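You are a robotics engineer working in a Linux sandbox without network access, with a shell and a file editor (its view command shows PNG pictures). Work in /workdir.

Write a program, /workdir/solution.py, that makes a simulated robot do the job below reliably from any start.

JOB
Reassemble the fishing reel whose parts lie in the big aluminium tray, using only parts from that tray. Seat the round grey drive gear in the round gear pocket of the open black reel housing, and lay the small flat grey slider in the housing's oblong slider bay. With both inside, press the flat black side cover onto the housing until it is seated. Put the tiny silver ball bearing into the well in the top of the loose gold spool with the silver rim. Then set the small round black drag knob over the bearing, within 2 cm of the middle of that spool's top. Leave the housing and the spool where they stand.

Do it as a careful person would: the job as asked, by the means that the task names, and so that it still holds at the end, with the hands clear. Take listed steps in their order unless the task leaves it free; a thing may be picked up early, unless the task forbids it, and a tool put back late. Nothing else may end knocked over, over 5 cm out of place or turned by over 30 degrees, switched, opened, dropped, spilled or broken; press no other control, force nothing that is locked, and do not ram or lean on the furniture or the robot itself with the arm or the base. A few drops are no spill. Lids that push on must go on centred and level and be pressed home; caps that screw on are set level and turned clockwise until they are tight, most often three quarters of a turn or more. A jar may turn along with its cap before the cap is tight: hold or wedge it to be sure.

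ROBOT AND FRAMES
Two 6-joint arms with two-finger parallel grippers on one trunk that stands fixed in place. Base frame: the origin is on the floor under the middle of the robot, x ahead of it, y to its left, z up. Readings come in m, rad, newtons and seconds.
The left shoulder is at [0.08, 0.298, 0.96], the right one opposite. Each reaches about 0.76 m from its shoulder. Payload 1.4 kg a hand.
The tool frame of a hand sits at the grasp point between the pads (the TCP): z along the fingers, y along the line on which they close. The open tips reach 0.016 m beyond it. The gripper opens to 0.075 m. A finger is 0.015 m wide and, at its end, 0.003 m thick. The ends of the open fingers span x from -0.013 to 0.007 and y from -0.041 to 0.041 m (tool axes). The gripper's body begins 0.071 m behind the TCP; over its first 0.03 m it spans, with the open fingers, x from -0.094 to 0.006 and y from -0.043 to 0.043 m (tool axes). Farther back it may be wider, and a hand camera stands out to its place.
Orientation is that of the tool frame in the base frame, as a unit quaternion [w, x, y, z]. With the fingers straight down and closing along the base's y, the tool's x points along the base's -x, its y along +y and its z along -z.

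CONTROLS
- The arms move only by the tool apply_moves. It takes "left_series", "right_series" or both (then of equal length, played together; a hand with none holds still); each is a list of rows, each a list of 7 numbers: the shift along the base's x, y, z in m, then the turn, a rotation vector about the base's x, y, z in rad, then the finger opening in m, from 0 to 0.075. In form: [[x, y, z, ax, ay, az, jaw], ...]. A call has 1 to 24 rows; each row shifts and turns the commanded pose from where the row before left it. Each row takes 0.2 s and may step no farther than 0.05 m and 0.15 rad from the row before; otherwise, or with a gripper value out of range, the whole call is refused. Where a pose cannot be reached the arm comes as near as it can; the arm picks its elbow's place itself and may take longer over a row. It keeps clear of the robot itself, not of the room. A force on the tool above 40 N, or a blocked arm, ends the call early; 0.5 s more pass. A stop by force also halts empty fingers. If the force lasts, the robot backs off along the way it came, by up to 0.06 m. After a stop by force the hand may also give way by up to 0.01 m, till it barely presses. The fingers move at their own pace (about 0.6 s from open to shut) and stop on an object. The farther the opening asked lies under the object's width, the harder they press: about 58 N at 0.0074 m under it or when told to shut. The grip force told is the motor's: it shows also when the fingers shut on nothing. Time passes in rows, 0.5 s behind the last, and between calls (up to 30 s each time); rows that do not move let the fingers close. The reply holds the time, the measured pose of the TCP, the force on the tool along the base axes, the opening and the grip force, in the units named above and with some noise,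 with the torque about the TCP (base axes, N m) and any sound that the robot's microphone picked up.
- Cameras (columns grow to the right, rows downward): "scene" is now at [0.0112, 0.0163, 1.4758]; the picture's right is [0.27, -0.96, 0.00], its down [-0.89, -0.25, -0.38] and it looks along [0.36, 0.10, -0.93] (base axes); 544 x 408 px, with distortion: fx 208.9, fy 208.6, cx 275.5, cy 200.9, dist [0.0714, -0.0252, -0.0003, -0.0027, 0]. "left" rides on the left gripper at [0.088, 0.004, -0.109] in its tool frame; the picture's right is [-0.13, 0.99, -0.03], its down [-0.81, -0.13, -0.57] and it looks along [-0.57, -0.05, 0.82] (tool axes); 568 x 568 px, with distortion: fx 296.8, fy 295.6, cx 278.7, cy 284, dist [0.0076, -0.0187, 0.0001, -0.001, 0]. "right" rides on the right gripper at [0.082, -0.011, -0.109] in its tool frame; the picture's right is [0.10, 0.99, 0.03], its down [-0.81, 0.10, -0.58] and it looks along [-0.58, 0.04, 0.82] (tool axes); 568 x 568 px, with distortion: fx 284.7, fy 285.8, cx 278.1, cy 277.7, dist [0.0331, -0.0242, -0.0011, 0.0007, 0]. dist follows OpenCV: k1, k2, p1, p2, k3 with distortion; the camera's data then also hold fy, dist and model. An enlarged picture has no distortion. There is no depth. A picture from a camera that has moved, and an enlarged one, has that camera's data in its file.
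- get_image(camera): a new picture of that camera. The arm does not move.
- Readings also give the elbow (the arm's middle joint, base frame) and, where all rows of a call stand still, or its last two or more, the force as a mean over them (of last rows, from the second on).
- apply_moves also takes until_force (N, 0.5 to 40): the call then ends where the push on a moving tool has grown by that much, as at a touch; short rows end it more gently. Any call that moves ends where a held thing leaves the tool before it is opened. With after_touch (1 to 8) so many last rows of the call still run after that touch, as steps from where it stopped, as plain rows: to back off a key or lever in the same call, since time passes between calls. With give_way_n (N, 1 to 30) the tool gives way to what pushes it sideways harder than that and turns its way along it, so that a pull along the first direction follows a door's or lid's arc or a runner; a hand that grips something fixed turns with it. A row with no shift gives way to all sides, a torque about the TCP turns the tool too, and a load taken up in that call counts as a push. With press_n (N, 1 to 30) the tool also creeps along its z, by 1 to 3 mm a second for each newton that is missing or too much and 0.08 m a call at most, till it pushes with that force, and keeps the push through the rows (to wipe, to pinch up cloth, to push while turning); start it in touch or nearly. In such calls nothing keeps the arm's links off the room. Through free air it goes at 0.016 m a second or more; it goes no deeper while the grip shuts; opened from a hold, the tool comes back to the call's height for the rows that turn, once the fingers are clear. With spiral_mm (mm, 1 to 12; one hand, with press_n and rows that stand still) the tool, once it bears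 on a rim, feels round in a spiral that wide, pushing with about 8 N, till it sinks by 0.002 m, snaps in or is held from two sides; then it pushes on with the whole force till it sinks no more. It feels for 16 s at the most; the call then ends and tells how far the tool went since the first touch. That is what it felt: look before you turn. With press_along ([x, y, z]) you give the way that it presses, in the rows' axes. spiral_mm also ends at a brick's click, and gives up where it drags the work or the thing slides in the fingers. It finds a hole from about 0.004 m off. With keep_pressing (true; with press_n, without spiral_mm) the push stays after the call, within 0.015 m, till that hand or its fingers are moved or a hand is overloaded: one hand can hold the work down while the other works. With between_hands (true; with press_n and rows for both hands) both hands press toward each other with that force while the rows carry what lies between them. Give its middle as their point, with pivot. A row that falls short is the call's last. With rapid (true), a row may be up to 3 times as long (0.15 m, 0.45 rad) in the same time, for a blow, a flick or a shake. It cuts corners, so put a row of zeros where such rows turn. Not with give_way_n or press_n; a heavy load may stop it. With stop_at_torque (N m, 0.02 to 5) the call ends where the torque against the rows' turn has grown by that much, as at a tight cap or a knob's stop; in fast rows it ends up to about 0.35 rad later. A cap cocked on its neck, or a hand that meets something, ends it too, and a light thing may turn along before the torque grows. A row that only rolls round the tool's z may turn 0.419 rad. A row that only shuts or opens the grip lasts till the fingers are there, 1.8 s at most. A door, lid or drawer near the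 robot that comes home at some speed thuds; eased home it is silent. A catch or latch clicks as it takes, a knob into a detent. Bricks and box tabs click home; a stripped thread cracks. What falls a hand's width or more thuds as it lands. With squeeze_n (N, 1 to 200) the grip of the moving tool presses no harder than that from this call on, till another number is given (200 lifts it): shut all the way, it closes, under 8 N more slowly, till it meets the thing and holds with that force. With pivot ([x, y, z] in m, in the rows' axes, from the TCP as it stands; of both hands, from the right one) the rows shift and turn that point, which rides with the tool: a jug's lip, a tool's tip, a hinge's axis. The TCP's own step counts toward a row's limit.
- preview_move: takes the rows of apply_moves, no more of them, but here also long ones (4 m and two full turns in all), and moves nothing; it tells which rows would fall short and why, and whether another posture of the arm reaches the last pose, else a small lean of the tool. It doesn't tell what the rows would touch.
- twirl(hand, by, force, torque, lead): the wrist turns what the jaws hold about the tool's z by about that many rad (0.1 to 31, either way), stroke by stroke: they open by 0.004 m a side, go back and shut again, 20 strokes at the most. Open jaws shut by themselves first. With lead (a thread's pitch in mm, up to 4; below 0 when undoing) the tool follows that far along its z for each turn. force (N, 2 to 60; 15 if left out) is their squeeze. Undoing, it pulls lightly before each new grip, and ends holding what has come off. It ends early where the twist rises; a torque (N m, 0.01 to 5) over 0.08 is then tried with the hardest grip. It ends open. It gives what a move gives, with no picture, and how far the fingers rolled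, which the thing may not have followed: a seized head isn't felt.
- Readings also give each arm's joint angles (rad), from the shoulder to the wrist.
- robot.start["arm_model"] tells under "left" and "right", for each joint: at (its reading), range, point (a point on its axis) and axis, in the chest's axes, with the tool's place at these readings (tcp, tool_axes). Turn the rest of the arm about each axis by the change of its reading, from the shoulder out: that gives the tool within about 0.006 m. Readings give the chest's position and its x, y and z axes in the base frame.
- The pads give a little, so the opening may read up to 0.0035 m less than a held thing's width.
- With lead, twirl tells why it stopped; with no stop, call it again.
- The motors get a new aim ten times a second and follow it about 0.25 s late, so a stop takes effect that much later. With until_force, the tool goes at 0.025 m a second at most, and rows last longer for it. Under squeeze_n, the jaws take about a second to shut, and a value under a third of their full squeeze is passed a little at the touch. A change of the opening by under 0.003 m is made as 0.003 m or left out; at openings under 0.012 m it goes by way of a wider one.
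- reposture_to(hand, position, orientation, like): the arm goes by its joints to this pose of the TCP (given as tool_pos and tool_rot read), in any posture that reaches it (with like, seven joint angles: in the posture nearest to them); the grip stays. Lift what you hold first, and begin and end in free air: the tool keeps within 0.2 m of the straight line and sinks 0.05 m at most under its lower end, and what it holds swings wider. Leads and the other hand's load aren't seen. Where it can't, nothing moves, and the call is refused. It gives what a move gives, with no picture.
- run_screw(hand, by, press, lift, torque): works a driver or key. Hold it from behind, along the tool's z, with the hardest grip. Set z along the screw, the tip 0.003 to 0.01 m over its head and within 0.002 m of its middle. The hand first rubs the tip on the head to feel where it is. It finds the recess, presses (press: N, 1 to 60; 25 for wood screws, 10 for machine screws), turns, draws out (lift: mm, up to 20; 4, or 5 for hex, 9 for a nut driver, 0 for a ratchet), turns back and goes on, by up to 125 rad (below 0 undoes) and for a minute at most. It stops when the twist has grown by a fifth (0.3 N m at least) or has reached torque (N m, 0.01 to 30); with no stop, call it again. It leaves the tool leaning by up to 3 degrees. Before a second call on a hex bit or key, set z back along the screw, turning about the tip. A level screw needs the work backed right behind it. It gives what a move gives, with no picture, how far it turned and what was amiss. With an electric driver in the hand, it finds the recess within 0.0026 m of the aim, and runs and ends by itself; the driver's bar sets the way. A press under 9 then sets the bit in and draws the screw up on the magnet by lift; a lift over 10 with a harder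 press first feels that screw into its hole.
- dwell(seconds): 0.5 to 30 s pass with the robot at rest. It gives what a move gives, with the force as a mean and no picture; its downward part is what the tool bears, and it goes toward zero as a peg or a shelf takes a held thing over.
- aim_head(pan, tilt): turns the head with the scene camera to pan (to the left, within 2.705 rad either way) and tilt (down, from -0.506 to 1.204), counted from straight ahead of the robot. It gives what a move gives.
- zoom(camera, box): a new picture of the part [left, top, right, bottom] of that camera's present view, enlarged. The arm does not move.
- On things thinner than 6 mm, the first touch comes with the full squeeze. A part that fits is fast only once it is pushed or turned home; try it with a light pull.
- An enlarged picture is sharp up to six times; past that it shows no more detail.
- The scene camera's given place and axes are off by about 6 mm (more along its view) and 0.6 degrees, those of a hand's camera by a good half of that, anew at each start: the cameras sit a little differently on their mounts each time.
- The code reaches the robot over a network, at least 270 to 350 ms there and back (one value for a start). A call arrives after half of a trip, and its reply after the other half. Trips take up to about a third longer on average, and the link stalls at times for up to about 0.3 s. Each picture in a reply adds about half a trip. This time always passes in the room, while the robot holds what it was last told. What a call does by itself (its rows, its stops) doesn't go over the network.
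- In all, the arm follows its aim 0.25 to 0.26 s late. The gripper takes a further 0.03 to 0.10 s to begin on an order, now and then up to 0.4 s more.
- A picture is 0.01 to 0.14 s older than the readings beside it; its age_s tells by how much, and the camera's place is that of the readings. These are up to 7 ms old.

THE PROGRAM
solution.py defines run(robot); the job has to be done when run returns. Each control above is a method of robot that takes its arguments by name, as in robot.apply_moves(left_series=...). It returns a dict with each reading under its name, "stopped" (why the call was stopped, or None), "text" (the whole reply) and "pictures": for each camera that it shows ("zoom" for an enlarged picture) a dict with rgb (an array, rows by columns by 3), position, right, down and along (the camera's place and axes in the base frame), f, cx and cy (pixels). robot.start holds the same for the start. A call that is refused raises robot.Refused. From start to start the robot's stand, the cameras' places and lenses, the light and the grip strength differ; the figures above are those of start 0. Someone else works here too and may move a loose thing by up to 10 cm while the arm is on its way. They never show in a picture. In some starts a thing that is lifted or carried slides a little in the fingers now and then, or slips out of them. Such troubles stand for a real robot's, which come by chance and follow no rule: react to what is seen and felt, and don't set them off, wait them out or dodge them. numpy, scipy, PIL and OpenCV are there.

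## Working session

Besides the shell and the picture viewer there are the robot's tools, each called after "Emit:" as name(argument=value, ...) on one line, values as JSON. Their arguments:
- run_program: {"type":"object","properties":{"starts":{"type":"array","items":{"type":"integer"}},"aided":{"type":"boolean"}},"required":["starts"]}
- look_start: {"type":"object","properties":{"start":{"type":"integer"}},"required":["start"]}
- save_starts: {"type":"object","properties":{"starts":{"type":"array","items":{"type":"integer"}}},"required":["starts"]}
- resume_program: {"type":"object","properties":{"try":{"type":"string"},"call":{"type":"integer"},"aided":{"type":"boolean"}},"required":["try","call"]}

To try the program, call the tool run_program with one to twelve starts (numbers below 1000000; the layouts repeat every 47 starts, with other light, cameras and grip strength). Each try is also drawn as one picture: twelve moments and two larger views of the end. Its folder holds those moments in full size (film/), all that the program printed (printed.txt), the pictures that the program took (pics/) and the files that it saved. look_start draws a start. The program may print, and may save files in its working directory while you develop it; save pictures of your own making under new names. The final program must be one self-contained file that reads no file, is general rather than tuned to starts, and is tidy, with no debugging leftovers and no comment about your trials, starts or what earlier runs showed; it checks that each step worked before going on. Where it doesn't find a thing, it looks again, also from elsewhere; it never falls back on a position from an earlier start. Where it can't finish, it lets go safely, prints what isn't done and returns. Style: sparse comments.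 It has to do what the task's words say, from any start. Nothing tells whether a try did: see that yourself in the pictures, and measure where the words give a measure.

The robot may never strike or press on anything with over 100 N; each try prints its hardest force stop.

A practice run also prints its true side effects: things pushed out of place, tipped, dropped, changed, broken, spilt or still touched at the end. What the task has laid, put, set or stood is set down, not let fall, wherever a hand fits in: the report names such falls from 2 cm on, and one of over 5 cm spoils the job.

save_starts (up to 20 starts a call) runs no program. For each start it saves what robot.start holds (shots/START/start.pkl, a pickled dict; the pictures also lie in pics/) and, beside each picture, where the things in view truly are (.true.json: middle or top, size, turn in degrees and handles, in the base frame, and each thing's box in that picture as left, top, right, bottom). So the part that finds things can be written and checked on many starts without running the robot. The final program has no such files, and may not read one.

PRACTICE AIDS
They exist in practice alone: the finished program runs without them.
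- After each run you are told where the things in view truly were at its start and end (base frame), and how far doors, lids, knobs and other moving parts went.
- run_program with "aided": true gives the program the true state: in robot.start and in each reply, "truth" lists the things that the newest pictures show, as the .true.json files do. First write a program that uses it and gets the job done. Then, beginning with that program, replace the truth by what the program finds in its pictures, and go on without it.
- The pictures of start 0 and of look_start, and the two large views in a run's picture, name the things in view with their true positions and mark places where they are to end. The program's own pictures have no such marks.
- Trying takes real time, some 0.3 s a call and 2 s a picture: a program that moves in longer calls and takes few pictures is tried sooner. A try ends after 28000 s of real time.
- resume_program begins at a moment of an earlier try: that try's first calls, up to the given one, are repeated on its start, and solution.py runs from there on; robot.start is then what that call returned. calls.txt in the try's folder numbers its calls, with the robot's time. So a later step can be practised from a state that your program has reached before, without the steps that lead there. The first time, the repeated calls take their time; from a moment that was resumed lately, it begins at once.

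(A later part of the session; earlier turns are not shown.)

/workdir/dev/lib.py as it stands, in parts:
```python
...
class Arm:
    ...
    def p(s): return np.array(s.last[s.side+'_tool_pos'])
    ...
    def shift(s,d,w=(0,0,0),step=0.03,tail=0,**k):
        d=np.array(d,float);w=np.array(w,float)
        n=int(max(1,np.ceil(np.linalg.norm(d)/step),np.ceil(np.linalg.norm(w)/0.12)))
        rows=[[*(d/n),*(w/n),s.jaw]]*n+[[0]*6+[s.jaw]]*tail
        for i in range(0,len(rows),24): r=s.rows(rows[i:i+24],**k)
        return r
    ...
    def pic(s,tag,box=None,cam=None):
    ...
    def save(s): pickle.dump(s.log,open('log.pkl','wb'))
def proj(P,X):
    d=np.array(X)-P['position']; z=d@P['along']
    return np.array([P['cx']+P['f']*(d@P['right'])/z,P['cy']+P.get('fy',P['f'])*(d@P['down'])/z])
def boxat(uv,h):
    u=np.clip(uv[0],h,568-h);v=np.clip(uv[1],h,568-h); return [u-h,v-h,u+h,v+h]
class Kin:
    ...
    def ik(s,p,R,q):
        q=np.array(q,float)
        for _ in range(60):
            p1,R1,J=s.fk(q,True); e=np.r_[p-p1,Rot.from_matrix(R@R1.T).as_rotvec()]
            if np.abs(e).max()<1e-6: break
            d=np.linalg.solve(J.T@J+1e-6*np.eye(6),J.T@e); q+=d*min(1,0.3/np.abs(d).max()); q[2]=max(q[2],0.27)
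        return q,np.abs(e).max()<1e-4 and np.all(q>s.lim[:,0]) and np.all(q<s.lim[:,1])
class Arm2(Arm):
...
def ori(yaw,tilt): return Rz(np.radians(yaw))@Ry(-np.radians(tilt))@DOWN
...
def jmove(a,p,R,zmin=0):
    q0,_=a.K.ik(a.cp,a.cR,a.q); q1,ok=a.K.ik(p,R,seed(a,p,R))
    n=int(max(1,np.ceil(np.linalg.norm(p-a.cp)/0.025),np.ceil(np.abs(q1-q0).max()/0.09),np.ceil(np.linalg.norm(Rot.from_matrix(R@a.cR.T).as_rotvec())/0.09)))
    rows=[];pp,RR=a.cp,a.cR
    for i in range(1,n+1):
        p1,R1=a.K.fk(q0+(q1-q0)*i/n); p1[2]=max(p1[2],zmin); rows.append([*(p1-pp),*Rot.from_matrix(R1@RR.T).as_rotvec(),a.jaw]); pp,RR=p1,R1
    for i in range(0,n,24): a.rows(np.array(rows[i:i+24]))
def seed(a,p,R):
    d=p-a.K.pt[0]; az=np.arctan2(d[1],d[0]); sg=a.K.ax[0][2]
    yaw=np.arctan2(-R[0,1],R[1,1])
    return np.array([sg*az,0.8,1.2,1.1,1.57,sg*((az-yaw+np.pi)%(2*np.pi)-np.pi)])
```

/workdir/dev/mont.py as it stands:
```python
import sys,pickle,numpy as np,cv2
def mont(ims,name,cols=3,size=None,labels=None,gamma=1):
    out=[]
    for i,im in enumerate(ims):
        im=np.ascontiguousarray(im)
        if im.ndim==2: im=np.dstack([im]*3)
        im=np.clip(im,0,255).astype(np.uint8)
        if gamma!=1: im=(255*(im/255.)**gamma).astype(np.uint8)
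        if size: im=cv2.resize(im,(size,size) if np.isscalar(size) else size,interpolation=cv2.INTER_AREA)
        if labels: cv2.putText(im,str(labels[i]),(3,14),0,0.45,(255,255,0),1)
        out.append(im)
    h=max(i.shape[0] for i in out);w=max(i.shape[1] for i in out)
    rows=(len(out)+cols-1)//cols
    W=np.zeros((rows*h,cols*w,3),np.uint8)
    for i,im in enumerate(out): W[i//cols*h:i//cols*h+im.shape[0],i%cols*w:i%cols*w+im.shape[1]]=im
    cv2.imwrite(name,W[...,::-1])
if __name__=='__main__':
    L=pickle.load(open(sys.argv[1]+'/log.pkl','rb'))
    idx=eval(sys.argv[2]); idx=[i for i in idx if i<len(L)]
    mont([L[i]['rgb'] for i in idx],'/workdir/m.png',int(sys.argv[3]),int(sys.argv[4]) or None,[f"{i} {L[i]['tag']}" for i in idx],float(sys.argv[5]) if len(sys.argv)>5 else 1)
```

Emit:
run_program(starts=[37], aided=true)

```text
start 37: the program ran to its end; ended at 186 s after 130 calls; force stops 0; side effects: none; picture: runs/007_start37/film.png
truly, at the start (base frame, m): main drive gear middle [0.477, -0.168, 0.769], turned 159.0 degrees; gear pocket top [0.476, -0.007, 0.763], turned -122.0 degrees; oscillation slider middle [0.482, -0.055, 0.765], turned -108.0 degrees; slider bay top [0.486, 0.007, 0.768], turned -122.0 degrees; open reel housing middle [0.452, -0.01, 0.769], turned -122.0 degrees; large ball bearing middle [0.306, -0.057, 0.763], turned 75.0 degrees; gold spool well top [0.324, 0.068, 0.784], turned -96.0 degrees; loose drag knob middle [0.373, -0.015, 0.766], turned 166.0 degrees; gold spool middle [0.324, 0.068, 0.777], turned -96.0 degrees; fresh tissue middle [0.392, -0.58, 0.797], its own corners [[0.451, -0.535, 0.799], [0.326, -0.545, 0.8], [0.333, -0.623, 0.786], [0.457, -0.613, 0.788]], 100% lying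 open; striped tissue pack middle [0.394, -0.549, 0.776]; claw hammer middle [0.37, -0.456, 0.769], turned -164.0 degrees; folded used tissue middle [0.404, 0.053, 0.763], its own corners [[0.402, 0.086, 0.761], [0.399, 0.086, 0.761], [0.399, 0.085, 0.762], [0.402, 0.085, 0.762]], 29% lying open; green handled pliers handle middle [0.288, -0.411, 0.763], turned to 0.0 degrees (shut 0.0, open 32.0); reel side cover middle [0.321, -0.008, 0.765], turned -96.0 degrees; green handled pliers middle [0.299, -0.402, 0.763], turned 169.0 degrees
truly, at the end (base frame, m): main drive gear middle [0.477, -0.168, 0.769], turned 159.0 degrees; gear pocket top [0.476, -0.007, 0.763], turned -122.0 degrees; oscillation slider middle [0.482, -0.055, 0.765], turned -108.0 degrees; slider bay top [0.486, 0.007, 0.768], turned -122.0 degrees; open reel housing middle [0.452, -0.01, 0.769], turned -122.0 degrees; gold spool well top [0.324, 0.068, 0.784], turned -96.0 degrees; loose drag knob middle [0.373, -0.015, 0.766], turned 166.0 degrees; gold spool middle [0.324, 0.068, 0.777], turned -96.0 degrees; yellow lined reel bail middle [0.594, 0.218, 0.8], turned to 0.0 degrees (shut 0.0, open 100.0); yellow lined reel spool middle [0.588, 0.209, 0.78], turned to 0.0 degrees (shut 0.0, open 360.0); yellow lined reel rotor middle [0.578, 0.189, 0.781], turned to 7.0 degrees (shut 0.0, open 360.0); yellow lined reel middle [0.562, 0.158, 0.808], turned 63.0 degrees; fresh tissue middle [0.392, -0.58, 0.797], its own corners [[0.451, -0.535, 0.799], [0.326, -0.545, 0.8], [0.333, -0.623, 0.786], [0.457, -0.613, 0.788]], 100% lying open; yellow lined reel crank middle [0.492, 0.137, 0.772], turned to 1.4 degrees (shut 0.0, open 360.0); striped tissue pack middle [0.394, -0.549, 0.776];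 black reel bail middle [0.712, 0.231, 0.8], turned to 0.0 degrees (shut 0.0, open 100.0)
truly, parts that move: green handled pliers handle turns from 0 (shut) to 32 (open) degrees: 0 at the start, 0 to 0 on the way, 0 at the end; yellow lined reel crank turns from 0 (shut) to 360 (open) degrees: 0 at the start, 0 to 1.4 on the way, 1.4 at the end; multitool handle turns from 42 (shut) to 0 (open) degrees: 0 at the start, 0 to 0 on the way, 0 at the end; yellow lined reel rotor turns from 0 (shut) to 360 (open) degrees: 7 at the start, 7 to 7 on the way, 7 at the end; yellow lined reel bail turns from 0 (shut) to 100 (open) degrees: 0 at the start, 0 to 0 on the way, 0 at the end; yellow lined reel spool turns from 0 (shut) to 360 (open) degrees: 0 at the start, 0 to 0 on the way, 0 at the end; black reel bail turns from 0 (shut) to 100 (open) degrees: 0 at the start, 0 to 0 on the way, 0 at the end
clock: 185.5
left_tool_pos: [0.5439, 0.3021, 0.8577]
left_tool_rot: [0.028, -0.005, 1.0, -0.002]
left_wrist_force: [-8.1, -0.1, -1.4]
left_wrist_torque: [-0.05, -0.36, 0.02]
left_finger_gap: 0.0
left_grasp_force: 44.8
left_joint angles: [-0.007, 1.206, 0.0, 0.421, 1.459, 1.566, 0.003]
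left_elbow: [0
```

```bash
cd /workdir; python3 dev/mont.py runs/007_start37 "range(1,24,2)" 4 420 0.55
```

```text
(no output)
```

View /workdir/m.png

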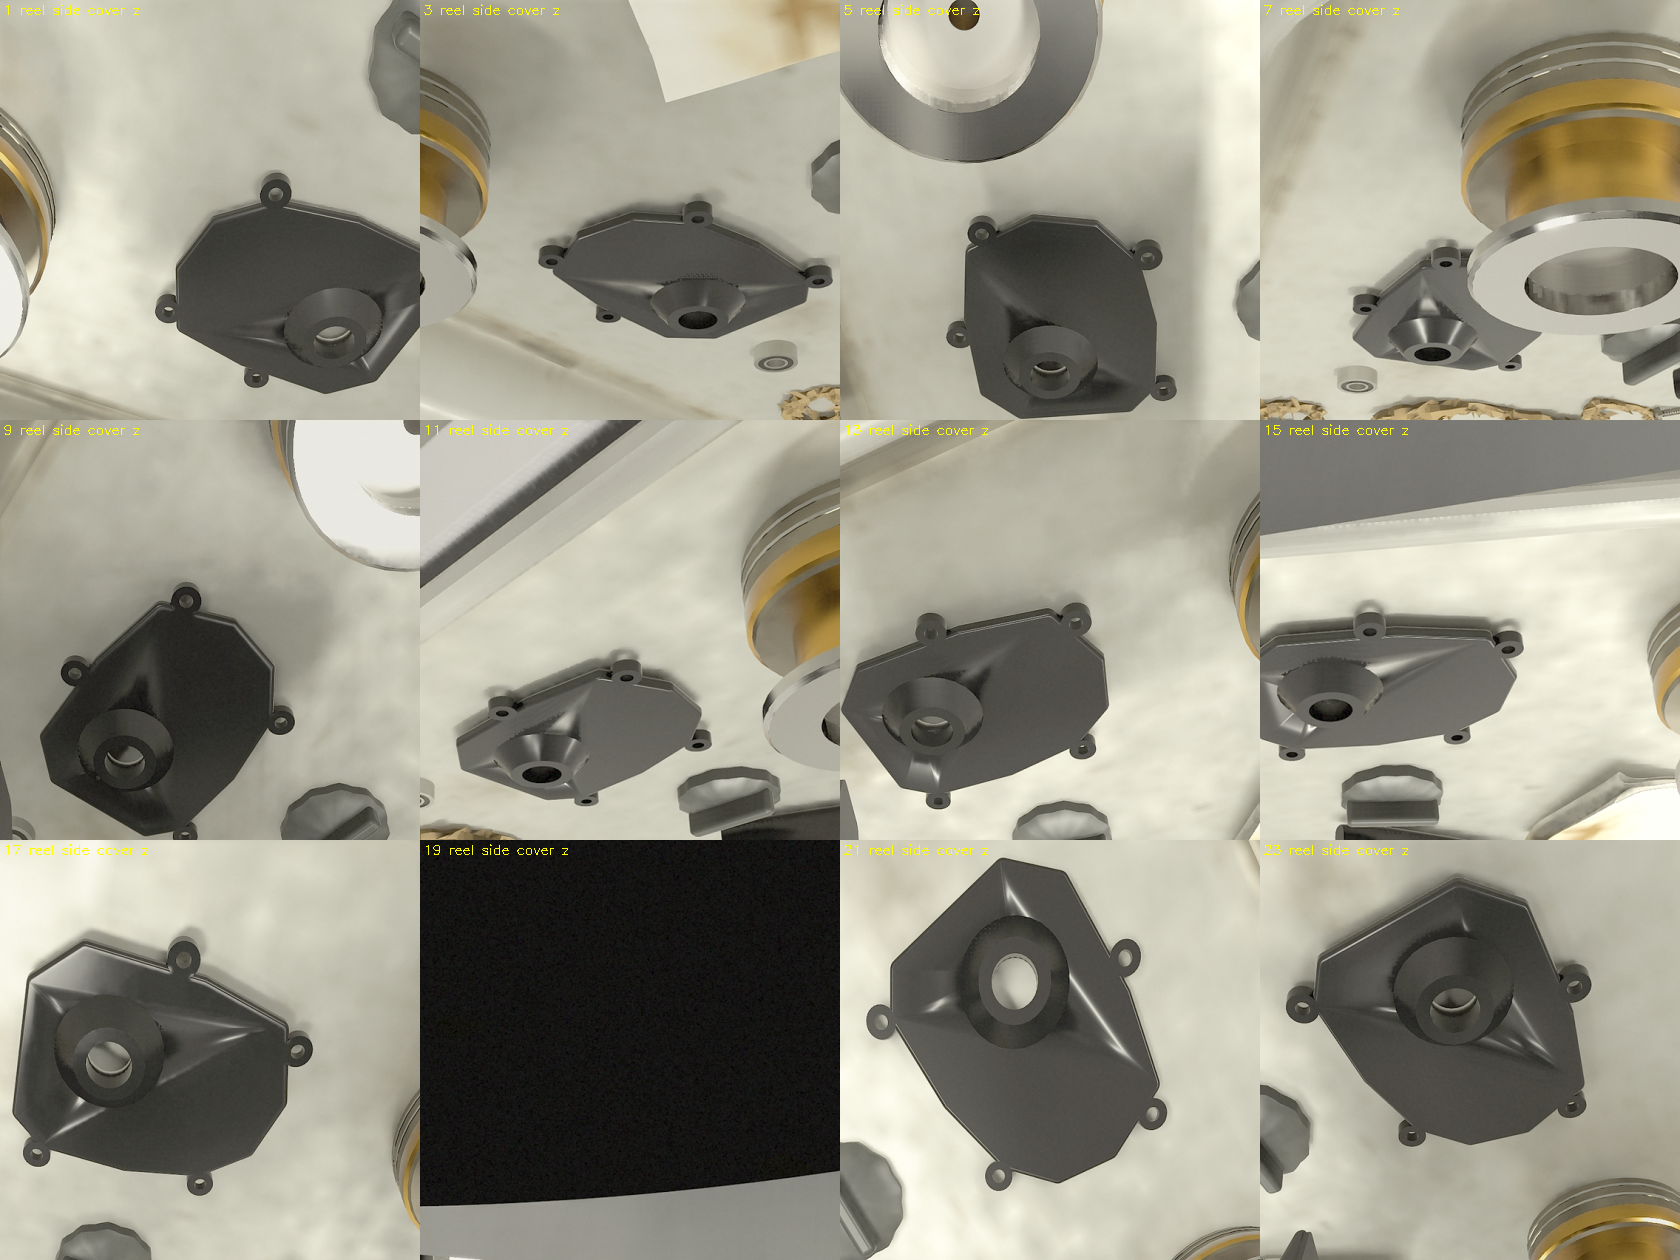

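```bash
cd /workdir; python3 - <<'E'
import sys; sys.path.insert(0,'dev')
from mont import *
A=pickle.load(open('runs/006_start37/log.pkl','rb'));B=pickle.load(open('runs/007_start37/log.pkl','rb'))
print(len(B),[ (i,b['tag']) for i,b in enumerate(B) if i%2 and i>23])
S=[(f'A{i}',A[i]) for i in (21,23,25,27,29,31,33,75,79)]+[(f'B{i}',B[i]) for i in (37,55,59,61,63,43)]
mont([p['rgb'] for _,p in S],'m.png',5,380,[n for n,_ in S],0.7)
print([B[i]['read']['left_finger_gap'] for i in range(54,64,2)])
E
```

```text
64 [(25, 'gold spool z'), (27, 'gold spool z'), (29, 'gold spool z'), (31, 'gold spool z'), (33, 'gold spool z'), (35, 'loose drag knob z'), (37, 'loose drag knob z'), (39, 'loose drag knob z'), (41, 'loose drag knob z'), (43, 'loose drag knob z'), (45, 'loose drag knob z'), (47, 'large ball bearing z'), (49, 'large ball bearing z'), (51, 'slider bay z'), (53, 'slider bay z'), (55, 'jaw 0.075 z'), (57, 'jaw 0.05 z'), (59, 'jaw 0.03 z'), (61, 'jaw 0.015 z'), (63, 'jaw 0.0 z')]
[0.0749, 0.0502, 0.03, 0.0149, 0.0]
```

View /workdir/m.png

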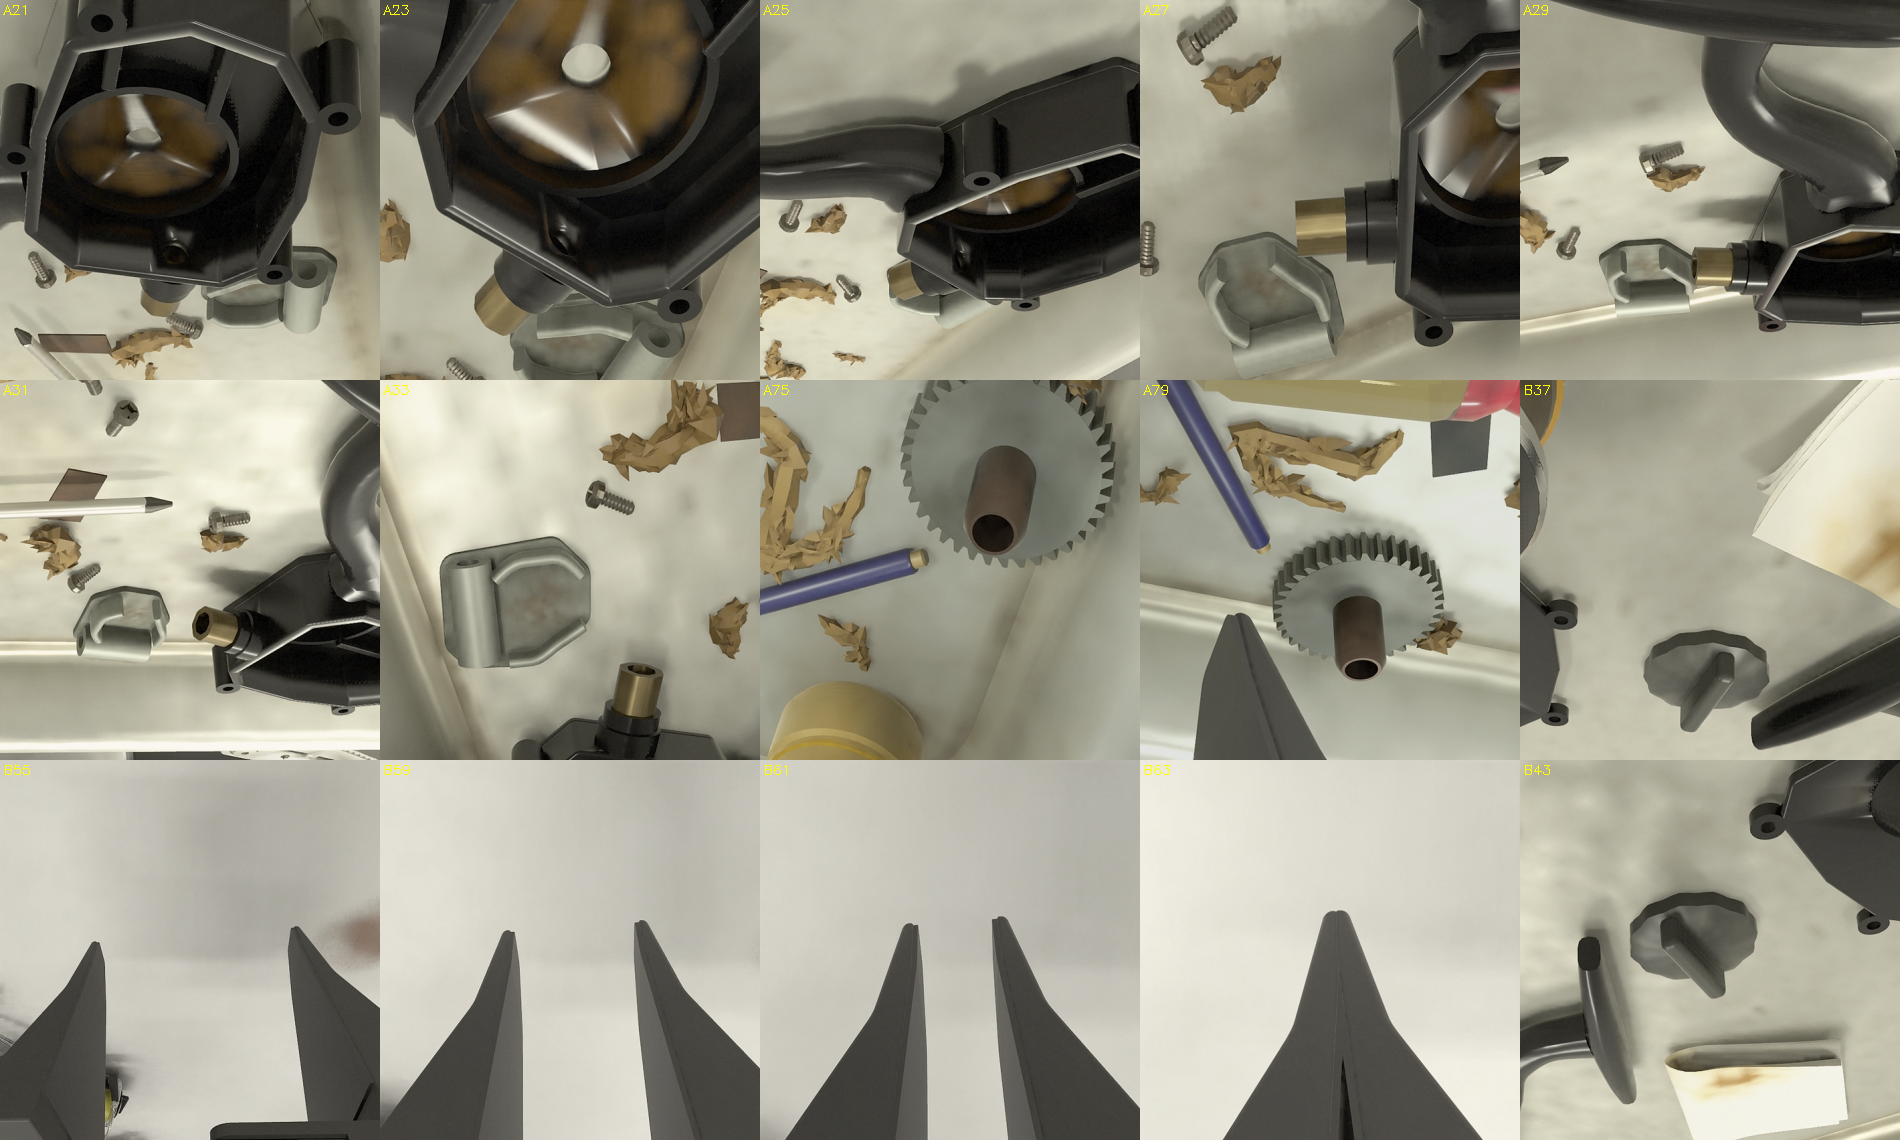

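```bash
cd /workdir; cat > dev/ba.py <<'E'
import sys; sys.path.insert(0,'/workdir/dev')
from lib import *
import cv2
from scipy.optimize import least_squares
from scipy.sparse import lil_matrix
def KD(P): return np.array([[P['f'],0,P['cx']],[0,P.get('fy',P['f']),P['cy']],[0,0,1.]]),np.array(P.get('dist',np.zeros(5)),float)
def pose(P): return Rot.from_matrix(np.array([P['right'],P['down'],P['along']]).T).as_matrix(),np.array(P['position'],float)
def project(P,R,C,X):
    K,D=KD(P); Y=(X-C)@R; z=np.maximum(Y[...,2],1e-3); x=Y[...,0]/z;y=Y[...,1]/z; r2=np.minimum(x*x+y*y,2.2); k=1+D[0]*r2+D[1]*r2*r2
    return np.stack([K[0,0]*(x*k+2*D[2]*x*y+D[3]*(r2+2*x*x))+K[0,2],K[1,1]*(y*k+D[2]*(r2+2*y*y)+2*D[3]*x*y)+K[1,2]],-1)
def rect(P,R,C,o,ex,ey,n,res):
    u,v=np.meshgrid(np.arange(n[0]),np.arange(n[1])); X=o+u[...,None]*res*ex+v[...,None]*res*ey
    m=project(P,R,C,X).astype(np.float32)
    return cv2.remap(P['rgb'],m[...,0],m[...,1],cv2.INTER_CUBIC),m
if __name__=='__main__':
    A=pickle.load(open('runs/006_start37/log.pkl','rb'));B=pickle.load(open('runs/007_start37/log.pkl','rb'))
    V=[(f'A{i}',A[i]) for i in list(range(0,36,2))+[48,72,74,76,78,80]]+[(f'B{i}',B[i]) for i in range(0,54,2) if i!=18]
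    z0=0.762; res=0.0005; o=np.array([0.25,-0.27,z0]); ex=np.array([0,1.,0]); ey=np.array([1.,0,0])
    sift=cv2.SIFT_create(1500,contrastThreshold=0.012)
    poses=[pose(P) for _,P in V]
    for it in range(2):
        F=[]
        for (n,P),(R,C) in zip(V,poses):
            im,m=rect(P,R,C,o,ex,ey,(820,600),res)
            ok=(m[...,0]>4)&(m[...,0]<563)&(m[...,1]>4)&((m[...,1]<255)|((m[...,1]<370)&((m[...,0]<100)|(m[...,0]>500))))
            k,d=sift.detectAndCompute(cv2.cvtColor(im,cv2.COLOR_RGB2GRAY),cv2.erode(ok.astype(np.uint8),np.ones((9,9))))
            keep=np.array([x.size<14 for x in k]); p=np.array([x.pt for x in k])[keep]; d=d[keep]
            X=o+p[:,:1]*res*ex+p[:,1:]*res*ey; Y=(X-C)@R
            F.append((p,d,Y[:,:2]/Y[:,2:]))
        par={}
        def find(a):
            while par.setdefault(a,a)!=a: a=par[a]
            return a
        bf=cv2.BFMatcher()
        for i in range(len(V)):
            for j in range(i):
                ms=[m for m,n in bf.knnMatch(F[i][1],F[j][1],k=2) if m.distance<0.75*n.distance and np.linalg.norm(F[i][0][m.queryIdx]-F[j][0][m.trainIdx])<(80,10)[it]]
                if len(ms)<10: continue
                a=np.array([F[i][0][m.queryIdx] for m in ms]);b=np.array([F[j][0][m.trainIdx] for m in ms])
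                H,inl=cv2.findHomography(a,b,cv2.RANSAC,4)
                if H is None or inl.sum()<10: continue
                for m,o_ in zip(ms,inl.ravel()):
                    if o_: par[find((i,m.queryIdx))]=find((j,m.trainIdx))
        tr={}
        for k in list(par): tr.setdefault(find(k),[]).append(k)
        tr=[t for t in tr.values() if len(t)>=3 and len({a for a,_ in t})==len(t)]
        ci=np.array([a for t in tr for a,_ in t]); pi=np.array([k for k,t in enumerate(tr) for _ in t]); ob=np.array([F[a][2][b] for t in tr for a,b in t])
        X=np.array([o+np.mean([F[a][0][b] for a,b in t],0)@np.array([ex,ey])*res for t in tr])
        nc=len(V); print(len(tr),len(ci),np.bincount(ci,minlength=nc))
        Rs=np.array([p[0] for p in poses]);Cs=np.array([p[1] for p in poses]); C0=np.array([pose(P)[1] for _,P in V]); R0=np.array([pose(P)[0] for _,P in V])
        for k in range(40):
            Y=np.einsum('nij,ni->nj',Rs[ci],X[pi]-Cs[ci]); r=(Y[:,:2]/Y[:,2:]-ob)*290; e=np.linalg.norm(r,axis=1)
            w=1/np.sqrt(1+(e/max(0.25,10*0.7**k))**2)
            D=np.zeros((len(ci),2,3));D[:,0,0]=D[:,1,1]=1/Y[:,2];D[:,:,2]=-Y[:,:2]/Y[:,2:]**2; D*=290*w[:,None,None]
            JX=np.einsum('nab,ncb->nac',D,Rs[ci]); JC=np.concatenate([np.cross(JX,(X[pi]-Cs[ci])[:,None,:]),-JX],2); r=r*w[:,None]
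            U=np.zeros((nc,6,6));np.add.at(U,ci,np.einsum('nai,naj->nij',JC,JC)); gc=np.zeros((nc,6));np.add.at(gc,ci,np.einsum('nai,na->ni',JC,r))
            Vv=np.zeros((len(X),3,3));np.add.at(Vv,pi,np.einsum('nai,naj->nij',JX,JX)); gx=np.zeros((len(X),3));np.add.at(gx,pi,np.einsum('nai,na->ni',JX,r))
            wz=(0.3/0.002)**2 if k<12 else (0.3/0.05)**2
            Vv[:,2,2]+=wz;gx[:,2]+=wz*(X[:,2]-z0)
            U+=np.diag([1,1,1,100,100,100.]); gc[:,3:]+=100*(Cs-C0); gc[:,:3]+=Rot.from_matrix(Rs@R0.transpose(0,2,1)).as_rotvec()
            W=np.zeros((nc,6,len(X),3));W[ci,:,pi,:]=np.einsum('nai,naj->nij',JC,JX);W=W.reshape(nc*6,-1,3)
            Vi=np.linalg.inv(Vv); WV=np.einsum('cpi,pij->cpj',W,Vi).reshape(nc*6,-1); W=W.reshape(nc*6,-1)
            import scipy.linalg as sl
            dc=-np.linalg.solve(sl.block_diag(*U)-WV@W.T,gc.ravel()-WV@gx.ravel()); dx=-np.einsum('pij,pj->pi',Vi,gx+(W.T@dc).reshape(-1,3))
            dc=dc.reshape(-1,6); Rs=Rot.from_rotvec(dc[:,:3]).as_matrix()@Rs; Cs=Cs+dc[:,3:]; X=X+dx
        print('median',np.median(e),np.percentile(e,90),np.abs(dc).max())
        poses=list(zip(Rs,Cs))
    pickle.dump(dict(names=[n for n,_ in V],R=Rs,C=Cs,X=X,cnt=np.bincount(ci,minlength=nc),len=np.bincount(pi)),open('ba.pkl','wb'))
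    for (n,P),R,C in zip(V,Rs,Cs):
        R0,C0=pose(P); s=P['side']; Q=P['read'][s+'_tool_rot']; Rt=Rot.from_quat([*Q[1:],Q[0]]).as_matrix(); pt=np.array(P['read'][s+'_tool_pos'])
        w=Rot.from_matrix(R@R0.T).as_rotvec(); d=C+R@R0.T@(pt-C0)-pt
        print(n,'w',np.degrees(w).round(1),'wt',np.degrees(Rt.T@w).round(1),'dTCP',(d*1000).round(1),'tool',(Rt.T@d*1000).round(1))
E
time python3 dev/ba.py | tr -s ' '
```

```text
Traceback (most recent call last):
  File "/workdir/dev/ba.py", line 27, in <module>
    keep=np.array([x.size<14 for x in k]); p=np.array([x.pt for x in k])[keep]; d=d[keep]
                                             ~~~~~~~~~~~~~~~~~~~~~~~~~~~^^^^^^
IndexError: arrays used as indices must be of integer (or boolean) type

real	0m7.755s
user	0m6.535s
sys	0m1.921s
```

```bash
cd /workdir; python3 - <<'E'
import pickle,numpy as np
B=pickle.load(open('runs/007_start37/log.pkl','rb'))
for i in range(0,54,2): print(i,B[i]['position'],int(B[i]['rgb'][:250].mean()),end='; ')
E
sed -i 's/for i in range(0,54,2) if i!=18\]/for i in range(0,54,2) if B[i]["rgb"][:250].mean()>90]/' dev/ba.py; time python3 dev/ba.py | tr -s ' '
```

```text
0 [0.4046 0.018  0.9143] 149; 2 [0.4723 0.1163 0.8912] 155; 4 [0.3452 0.094  0.9243] 133; 6 [0.2639 0.1981 0.8745] 117; 8 [0.2759 0.067  0.9326] 128; 10 [0.1908 0.1431 0.8784] 108; 12 [0.21   0.0487 0.9078] 112; 14 [0.1336 0.0103 0.8914] 68; 16 [ 0.2514 -0.0217  0.917 ] 139; 18 [ 0.1339 -0.1234  0.8793] 2; 20 [ 0.3238 -0.002   0.9489] 139; 22 [ 0.2688 -0.0939  0.9009] 132; 24 [0.3244 0.0643 0.9534] 187; 26 [0.435  0.1749 0.8925] 153; 28 [0.2638 0.2498 0.8847] 124; 30 [0.1168 0.057  0.8886] 52; 32 [ 0.2681 -0.0329  0.8937] 130; 34 [0.5258 0.1032 0.8949] 138; 36 [0.3549 0.1418 0.8755] 104; 38 [0.1763 0.0782 0.8751] 113; 40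 [ 0.2864 -0.0275  0.8975] 121; 42 [ 0.2628 -0.1469  0.8903] 124; 44 [ 0.3741 -0.0107  0.9399] 149; 46 [ 0.3081 -0.0536  0.9521] 129; 48 [ 0.1182 -0.1752  0.8753] 0; 50 [0.4754 0.1953 0.8824] 132; 52 [4.757e-01 4.000e-04 9.505e-01] 124; 730 3309 [ 12 0 83 36 116 190 28 52 11 9 59 92 46 142 120 153 127 199 213 191 1 18 9 3 77 83 23 0 18 1 4 109 226 127 61 38 0 15 49 31 1 183 111 142 72 19 9]
median 0.19094009395944964 1.278514124915325 0.00019374419533712197
770 3388 [ 11 0 104 24 115 199 21 57 2 0 76 113 74 147 99 171 124 207 207 183 4 20 8 0 66 106 20 0 7 0 1 126 212 123 57 55 0 25 66 20 0 208 107 133 78 12 0]
median 0.18934920415123094 1.2918189331735273 0.0003038091635133384
A0 w [1.5 1.6 1.6] wt [ 1.8 -0.1 -2. ] dTCP [ 7.3 13.8 -6.7] tool [15.7 -5.3 3.8]
A2 w [0. 0. 0.] wt [0. 0. 0.] dTCP [ 0. -0. 0.] tool [-0. 0. 0.]
A4 w [2.5 1.7 1. ] wt [ 0.9 2.7 -1.4] dTCP [-1.2 11.9 -8.6] tool [14.2 0.3 3.8]
A6 w [1.8 2.3 0.9] wt [ 0.5 2.7 -1.4] dTCP [ -4.4 7.6 -10.9] tool [13. 0.1 5.4]
A8 w [2.2 1.2 1.1] wt [-0.9 2.4 -1. ] dTCP [-5.2 9.2 -4.1] tool [10.6 2.9 2.6]
A10 w [1.9 1.5 1. ] wt [-1.7 1.8 -0.6] dTCP [-6.3 3.9 -7.3] tool [8.4 2.7 5.5]
A12 w [0.6 1.4 0. ] wt [-1. 1. 0.4] dTCP [ -1.9 -1.8 -10.3] tool [ 6.7 -0.7 8.2]
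A14 w [1.8 0. 0.7] wt [-1.4 -1.3 -0. ] dTCP [ 0.2 -0.1 -9. ] tool [ 4.2 -0.2 7.9]
A16 w [-4.7 -1.4 8.2] wt [ 0.2 3.5 -8.9] dTCP [-12.5 -1. -5.7] tool [ 8.4 10.6 2.7]
A18 w [0. 0. 0.] wt [-0. -0. -0.] dTCP [ 0. -0. 0.] tool [ 0. -0. -0.]
A20 w [2.7 2.4 0.4] wt [ 2.6 1.8 -1.9] dTCP [ -5.1 7.8 -11.4] tool [10.6 -7.3 7.1]
A22 w [2.8 1.8 0.9] wt [ 0.9 3. -1.5] dTCP [ -3.2 11.8 -10.3] tool [15.3 -1.7 4.3]
A24 w [2. 2.1 0.8] wt [ 0.7 2.6 -1.4] dTCP [ -3.6 8.2 -11.7] tool [13.5 -0.5 5.9]
A26 w [2. 1.4 1. ] wt [-1.3 2.2 -0.6] dTCP [-5.4 6.8 -9. ] tool [11. 3. 5.2]
A28 w [1.9 1.3 0.9] wt [-1.6 1.9 -0.1] dTCP [ -4.6 6.8 -12.6] tool [11.8 4.8 8. ]
A30 w [2. 0.6 0.9] wt [-2.2 0.4 0.2] dTCP [ -3.2 4.7 -11.3] tool [7.7 5.1 8.6]
A32 w [ 2.3 2.4 -0. ] wt [-3. -1.3 -0.5] dTCP [ -8.5 -11.6 -6.4] tool [12.4 4.1 8.8]
A34 w [2.3 2.3 0.1] wt [-2.3 -2.1 -0.8] dTCP [ -2.4 -10.1 -6.3] tool [8.9 1.1 8.2]
A48 w [ 1.9 2.6 -0.2] wt [-2.6 -1.8 -0.8] dTCP [ -9.9 -14. -8.2] tool [11.3 8.4 12.8]
A72 w [ 1.8 2.9 -0.4] wt [-2.8 -1.9 -0.8] dTCP [ -9.4 -16.3 -8.3] tool [12.2 8.4 14.3]
A74 w [-7.1 -1. -0.7] wt [-1.2 -7. 1.1] dTCP [-10. -16.5 7.1] tool [-18.5 -9. -1.4]
A76 w [-3. 1.3 0.9] wt [ 1.5 -2.6 -1.6] dTCP [ -1.5 -21.3 1.9] tool [-19.7 -6.4 5.6]
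A78 w [-4.1 1.3 0.3] wt [ 3.9 0.5 -1.7] dTCP [ -4. -10. 0.2] tool [ 1.8 -10.6 -0.8]
A80 w [ 0. -0. -0.] wt [-0. -0. 0.] dTCP [0. 0. 0.] tool [-0. -0. 0.]
B0 w [ 2.9 -0.4 1.1] wt [ 2.3 1.3 -1.6] dTCP [11.5 13.9 -7.4] tool [16.6 -9.5 3.7]
B2 w [2.3 1. 0.7] wt [ 2. 0.7 -1.6] dTCP [ 7.5 10.7 -7.2] tool [14.4 -3.5 1.6]
B4 w [ 3.1 -0.2 1. ] wt [ 0.4 3.1 -1. ] dTCP [ 3.9 17.5 -4.6] tool [18. 0.4 4.2]
B6 w [0. 0. 0.] wt [0. 0. 0.] dTCP [ 0. -0. 0.] tool [-0. -0. 0.]
B8 w [2.6 0.4 0.6] wt [-1.1 2.4 -0.6] dTCP [-2.2 14.6 -2.8] tool [13.4 6.2 2.8]
B10 w [ 0. -0. 0.] wt [-0. 0. -0.] dTCP [-0. 0. 0.] tool [ 0. -0. -0.]
B12 w [3.8 2.1 1.2] wt [-2.7 3.5 -0.5] dTCP [-3.3 10.7 -8.9] tool [9.5 8.3 6.6]
B16 w [2.3 0.8 0.7] wt [-2.6 0.2 -0.3] dTCP [-5.5 2.8 -6.9] tool [5.8 4.2 5.9]
B20 w [1.8 1.8 0.5] wt [-2.3 -0.3 -1.1] dTCP [-1.4 -3.9 -3.2] tool [ 3.1 -1.4 4. ]
B22 w [2. 0.3 0.8] wt [-1.4 -1.6 -0.5] dTCP [ 1.9 -0.3 -8.6] tool [ 1.5 -2. 8.5]
B24 w [ 2.3 -1.2 0.9] wt [ 1.2 2.4 -0.6] dTCP [11.8 17.2 -3.1] tool [18.8 -5.5 7.8]
B26 w [2.2 1.3 0.7] wt [ 1.9 0.7 -1.7] dTCP [ 6.1 11.1 -7.6] tool [14.3 -3.5 1.2]
B28 w [0. 0. 0.] wt [0. 0. 0.] dTCP [0. 0. 0.] tool [ 0. 0. -0.]
B32 w [1.5 0. 0.6] wt [-0.9 -1.3 -0.2] dTCP [ 3.2 -0.6 -8.2] tool [ 2.9 -3.1 7.7]
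B34 w [2.5 1.2 0.4] wt [ 2.3 0.6 -1.4] dTCP [ 7.8 8.4 -6.1] tool [12.8 -1.7 1.4]
B36 w [2.5 1.9 1.1] wt [ 0.8 2.8 -1.7] dTCP [ -1. 13.2 -11.7] tool [17.2 1. 4.1]
B38 w [0. 0. 0.] wt [-0. 0. -0.] dTCP [ 0. -0. 0.] tool [-0. -0. 0.]
B40 w [1.9 1.1 0.7] wt [-2.1 0.7 0.1] dTCP [-5.4 1.6 -8.7] tool [7.8 2.7 6.3]
B42 w [ 2. -0.3 0.9] wt [-1.3 -1.7 -0.4] dTCP [ 2.2 0.8 -8.8] tool [ 1.9 -1.2 8.9]
B44 w [1.7 2.1 0.5] wt [-2.5 -0.1 -1.1] dTCP [-0.9 -5.6 -3.4] tool [ 4.1 -2.6 4.4]
B46 w [2.9 0.7 0.8] wt [-2.7 0.2 -1.5] dTCP [-4.8 2.3 -1.9] tool [3.7 3.1 2.9]
B50 w [1.4 2.1 0.8] wt [ 1.5 1.4 -1.6] dTCP [-1. 9.3 -8.6] tool [12.1 -0.5 4. ]
B52 w [-0. -0. 0.] wt [ 0. 0. -0.] dTCP [0. 0. 0.] tool [-0. 0. -0.]
real	0m23.443s
user	0m35.722s
sys	0m1.814s
```

```bash
cd /workdir; cat > dev/pick.py <<'E'
import sys; sys.path.insert(0,'/workdir/dev')
from ba import *
from mont import mont
A=pickle.load(open('/workdir/runs/006_start37/log.pkl','rb'));B=pickle.load(open('/workdir/runs/007_start37/log.pkl','rb'))
BA=pickle.load(open('/workdir/ba.pkl','rb'))
def get(n):
    L=A if n[0]=='A' else B; i=int(n[1:]); P=L[i]; f=n[0]+str(i//2*2)
    if f in BA['names'] and BA['cnt'][BA['names'].index(f)]>=20:
        k=BA['names'].index(f); return P,BA['R'][k],BA['C'][k]
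    R,C=pose(P)
    if P['side']=='left': return P,Rot.from_rotvec(np.radians([2.1,1.6,0.6])).as_matrix()@R,C+[0,0,-0.006]
    return P,Rot.from_rotvec(np.radians([-3.5,1.3,0.6])).as_matrix()@R,C+[0,-0.005,0]
def grid(n,o,yaw,half,res=0.0001,step=5,gamma=0.55):
    P,R,C=get(n); M=Rz(np.radians(yaw)); N=int(2*half/1000/res)
    im,_=rect(P,R,C,np.array(o)+M@[-half/1000,half/1000,0],M[:,0],-M[:,1],(N,N),res)
    im=(255*(im/255.)**gamma).astype(np.uint8)
    for a in range(-half//step*step,half+1,step):
        u=int(round((a+half)/1000/res)); cv2.putText(im,str(a),(u-8,N-4),0,0.4,(255,0,0),1); cv2.putText(im,str(-a),(0,u+4),0,0.4,(255,0,0),1)
        for b in range(-half//step*step,half+1,step): cv2.circle(im,(u,int(round((b+half)/1000/res))),1,(0,255,255),-1)
    return im
if __name__=='__main__':
    mont([grid('B53',[0.476,-0.003,0.778],-122,45),grid('B21',[0.321,-0.008,0.763],-96,45)],'m.png',2)
E
python3 dev/pick.py
```

```text
(no output)
```

View /workdir/m.png

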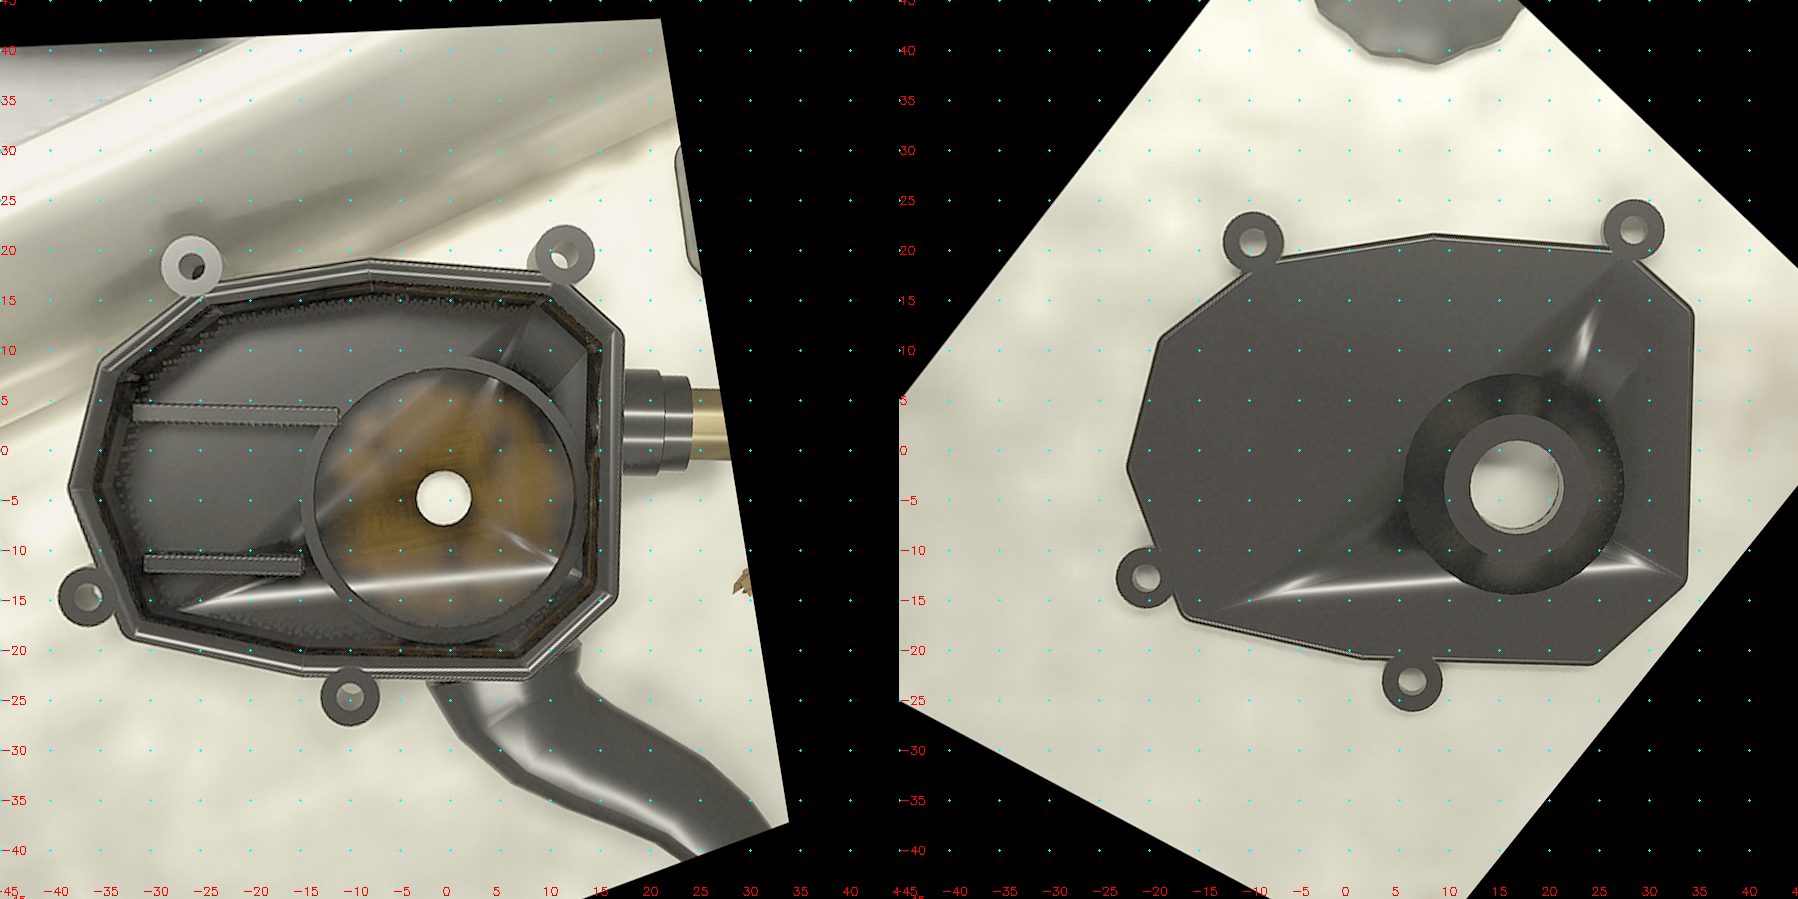

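```bash
cd /workdir; cat > solution.py <<'E'
import sys; sys.path.insert(0,'/workdir/dev')
from lib import *
def run(robot):
    a=Arm2(robot,'left'); b=Arm2(robot,'right'); b.log=a.log
    c=np.array([0.36,0.04,0.90])
    a.jaw=0.0
    jmove(a,c,ori(-30,0))
    R=ori(60,75); C=c-0.23*np.array([np.cos(np.radians(60)),np.sin(np.radians(60)),0])
    p=C-R@[0.087,0,-0.109]
    print(b.K.ik(p,R,seed(b,p,R)))
    jmove(b,p,R)
    for yaw,j in ((-30,0),(-30,0.05),(-75,0.03),(-120,0.0),(-120,0.03),(15,0.03),(60,0.0),(60,0.075)):
        a.jaw=j; jmove(a,c,ori(yaw,0)); a.shift([0,0,0],tail=2); b.last=a.last
        P=b.pic(f'{yaw} {j}'); P['side']='right'
        Z=b.pic(f'{yaw} {j} z',boxat(proj(P,c+[0,0,0.01]),70)); Z['side']='right'
    b.pic('scene',cam='scene')
    a.save()
E
```

```text
(no output)
```

Emit:
run_program(starts=[1], aided=true)

```text
start 1: the program crashed; ended at 3 s after 2 calls; force stops 0; side effects: none; picture: runs/008_start1/film.png
truly, at the start (base frame, m): main drive gear middle [0.585, -0.085, 0.762], turned -57.0 degrees; gear pocket top [0.56, 0.073, 0.756], turned -114.0 degrees; oscillation slider middle [0.574, 0.027, 0.758], turned -100.0 degrees; slider bay top [0.569, 0.089, 0.761], turned -114.0 degrees; open reel housing middle [0.538, 0.068, 0.762], turned -114.0 degrees; large ball bearing middle [0.394, -0.003, 0.756], turned -84.0 degrees; gold spool well top [0.399, 0.126, 0.777], turned -88.0 degrees; loose drag knob middle [0.458, 0.055, 0.759], turned 129.0 degrees; gold spool middle [0.399, 0.126, 0.77], turned -88.0 degrees; green handled pliers handle middle [0.42, -0.363, 0.756], turned to 0.0 degrees (shut 0.0, open 32.0); green handled pliers middle [0.429, -0.352, 0.756], turned -179.0 degrees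; small blue pliers handle middle [0.455, -0.314, 0.755], turned to 0.0 degrees (shut 0.0, open 32.0); reel side cover middle [0.408, 0.05, 0.758], turned -88.0 degrees; small blue pliers middle [0.465, -0.305, 0.755], turned 171.0 degrees; stubby screwdriver middle [0.428, -0.249, 0.763], turned -174.0 degrees; folded used tissue middle [0.481, 0.123, 0.756], its own corners [[0.474, 0.155, 0.754], [0.471, 0.154, 0.754], [0.471, 0.154, 0.755], [0.474, 0.155, 0.755]], 29% lying open
truly, at the end (base frame, m): main drive gear middle [0.585, -0.085, 0.762], turned -57.0 degrees; gear pocket top [0.56, 0.073, 0.756], turned -114.0 degrees; oscillation slider middle [0.574, 0.027, 0.758], turned -100.0 degrees; slider bay top [0.569, 0.089, 0.761], turned -114.0 degrees; open reel housing middle [0.538, 0.068, 0.762], turned -114.0 degrees; large ball bearing middle [0.394, -0.003, 0.756], turned -84.0 degrees; gold spool well top [0.399, 0.126, 0.777], turned -88.0 degrees; loose drag knob middle [0.458, 0.055, 0.759], turned 129.0 degrees; gold spool middle [0.399, 0.126, 0.77], turned -88.0 degrees; reel side cover middle [0.408, 0.05, 0.758], turned -88.0 degrees; greasy tissue shred middle [0.387, -0.037, 0.756], turned -128.0 degrees; greasy tissue shred middle [0.446, -0.015, 0.757], turned -171.0 degrees; sandpaper strip middle [0.435, -0.038, 0.754], turned -136.0 degrees; sandpaper strip middle [0.4, -0.067, 0.754], turned -124.0 degrees; aluminium work tray middle [0.474, 0.003, 0.764], turned -88.0 degrees; greasy tissue shred middle [0.482, 0.0, 0.755], turned 165.0 degrees
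truly, parts that move: green handled pliers handle turns from 0 (shut) to 32 (open) degrees: 0 at the start, 0 to 0 on the way, 0 at the end; small blue pliers handle turns from 0 (shut) to 32 (open) degrees: 0 at the start, 0 to 0 on the way, 0 at the end
(array([ 0.61, -0.32,  2.76, -0.58,  1.15, -0.12]), np.True_)
Traceback (most recent call last):
  File "solution.py", line 11, in run
    jmove(b,p,R)
    ~~~~~^^^^^^^
  File "/workdir/dev/lib.py", line 88, in jmove
    for i in range(0,n,24): a.rows(np.array(rows[i:i+24]))
                            ~~~~~~^^^^^^^^^^^^^^^^^^^^^^^^
  File "/workdir/dev/lib.py", line 74, in rows
    r=super().rows(rows,**k)
  File "/workdir/dev/lib.py", line 22, in rows
    s.last=s.r.apply_moves(**{s.side+'_series':[[float(v) for v in r] for r in rows]},**k); s.note(s.last); return s.last
           ~~~~~~~~~~~~~~~^^^^^^^^^^^^^^^^^^^^^^^^^^^^^^^^^^^^^^^^^^^^^^^^^^^^^^^^^^^^^^^^
Refused: 0.0751 is not a number from 0 to 0.075
```

```bash
cd /workdir; python3 dev/mont.py runs/008_start1 "[0,1,5,7,9,14]" 3 0 0.6
```

```text
Traceback (most recent call last):
  File "/workdir/dev/mont.py", line 18, in <module>
    L=pickle.load(open(sys.argv[1]+'/log.pkl','rb'))
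                  ~~~~^^^^^^^^^^^^^^^^^^^^^^^^^^^^^
FileNotFoundError: [Errno 2] No such file or directory: 'runs/008_start1/log.pkl'
```

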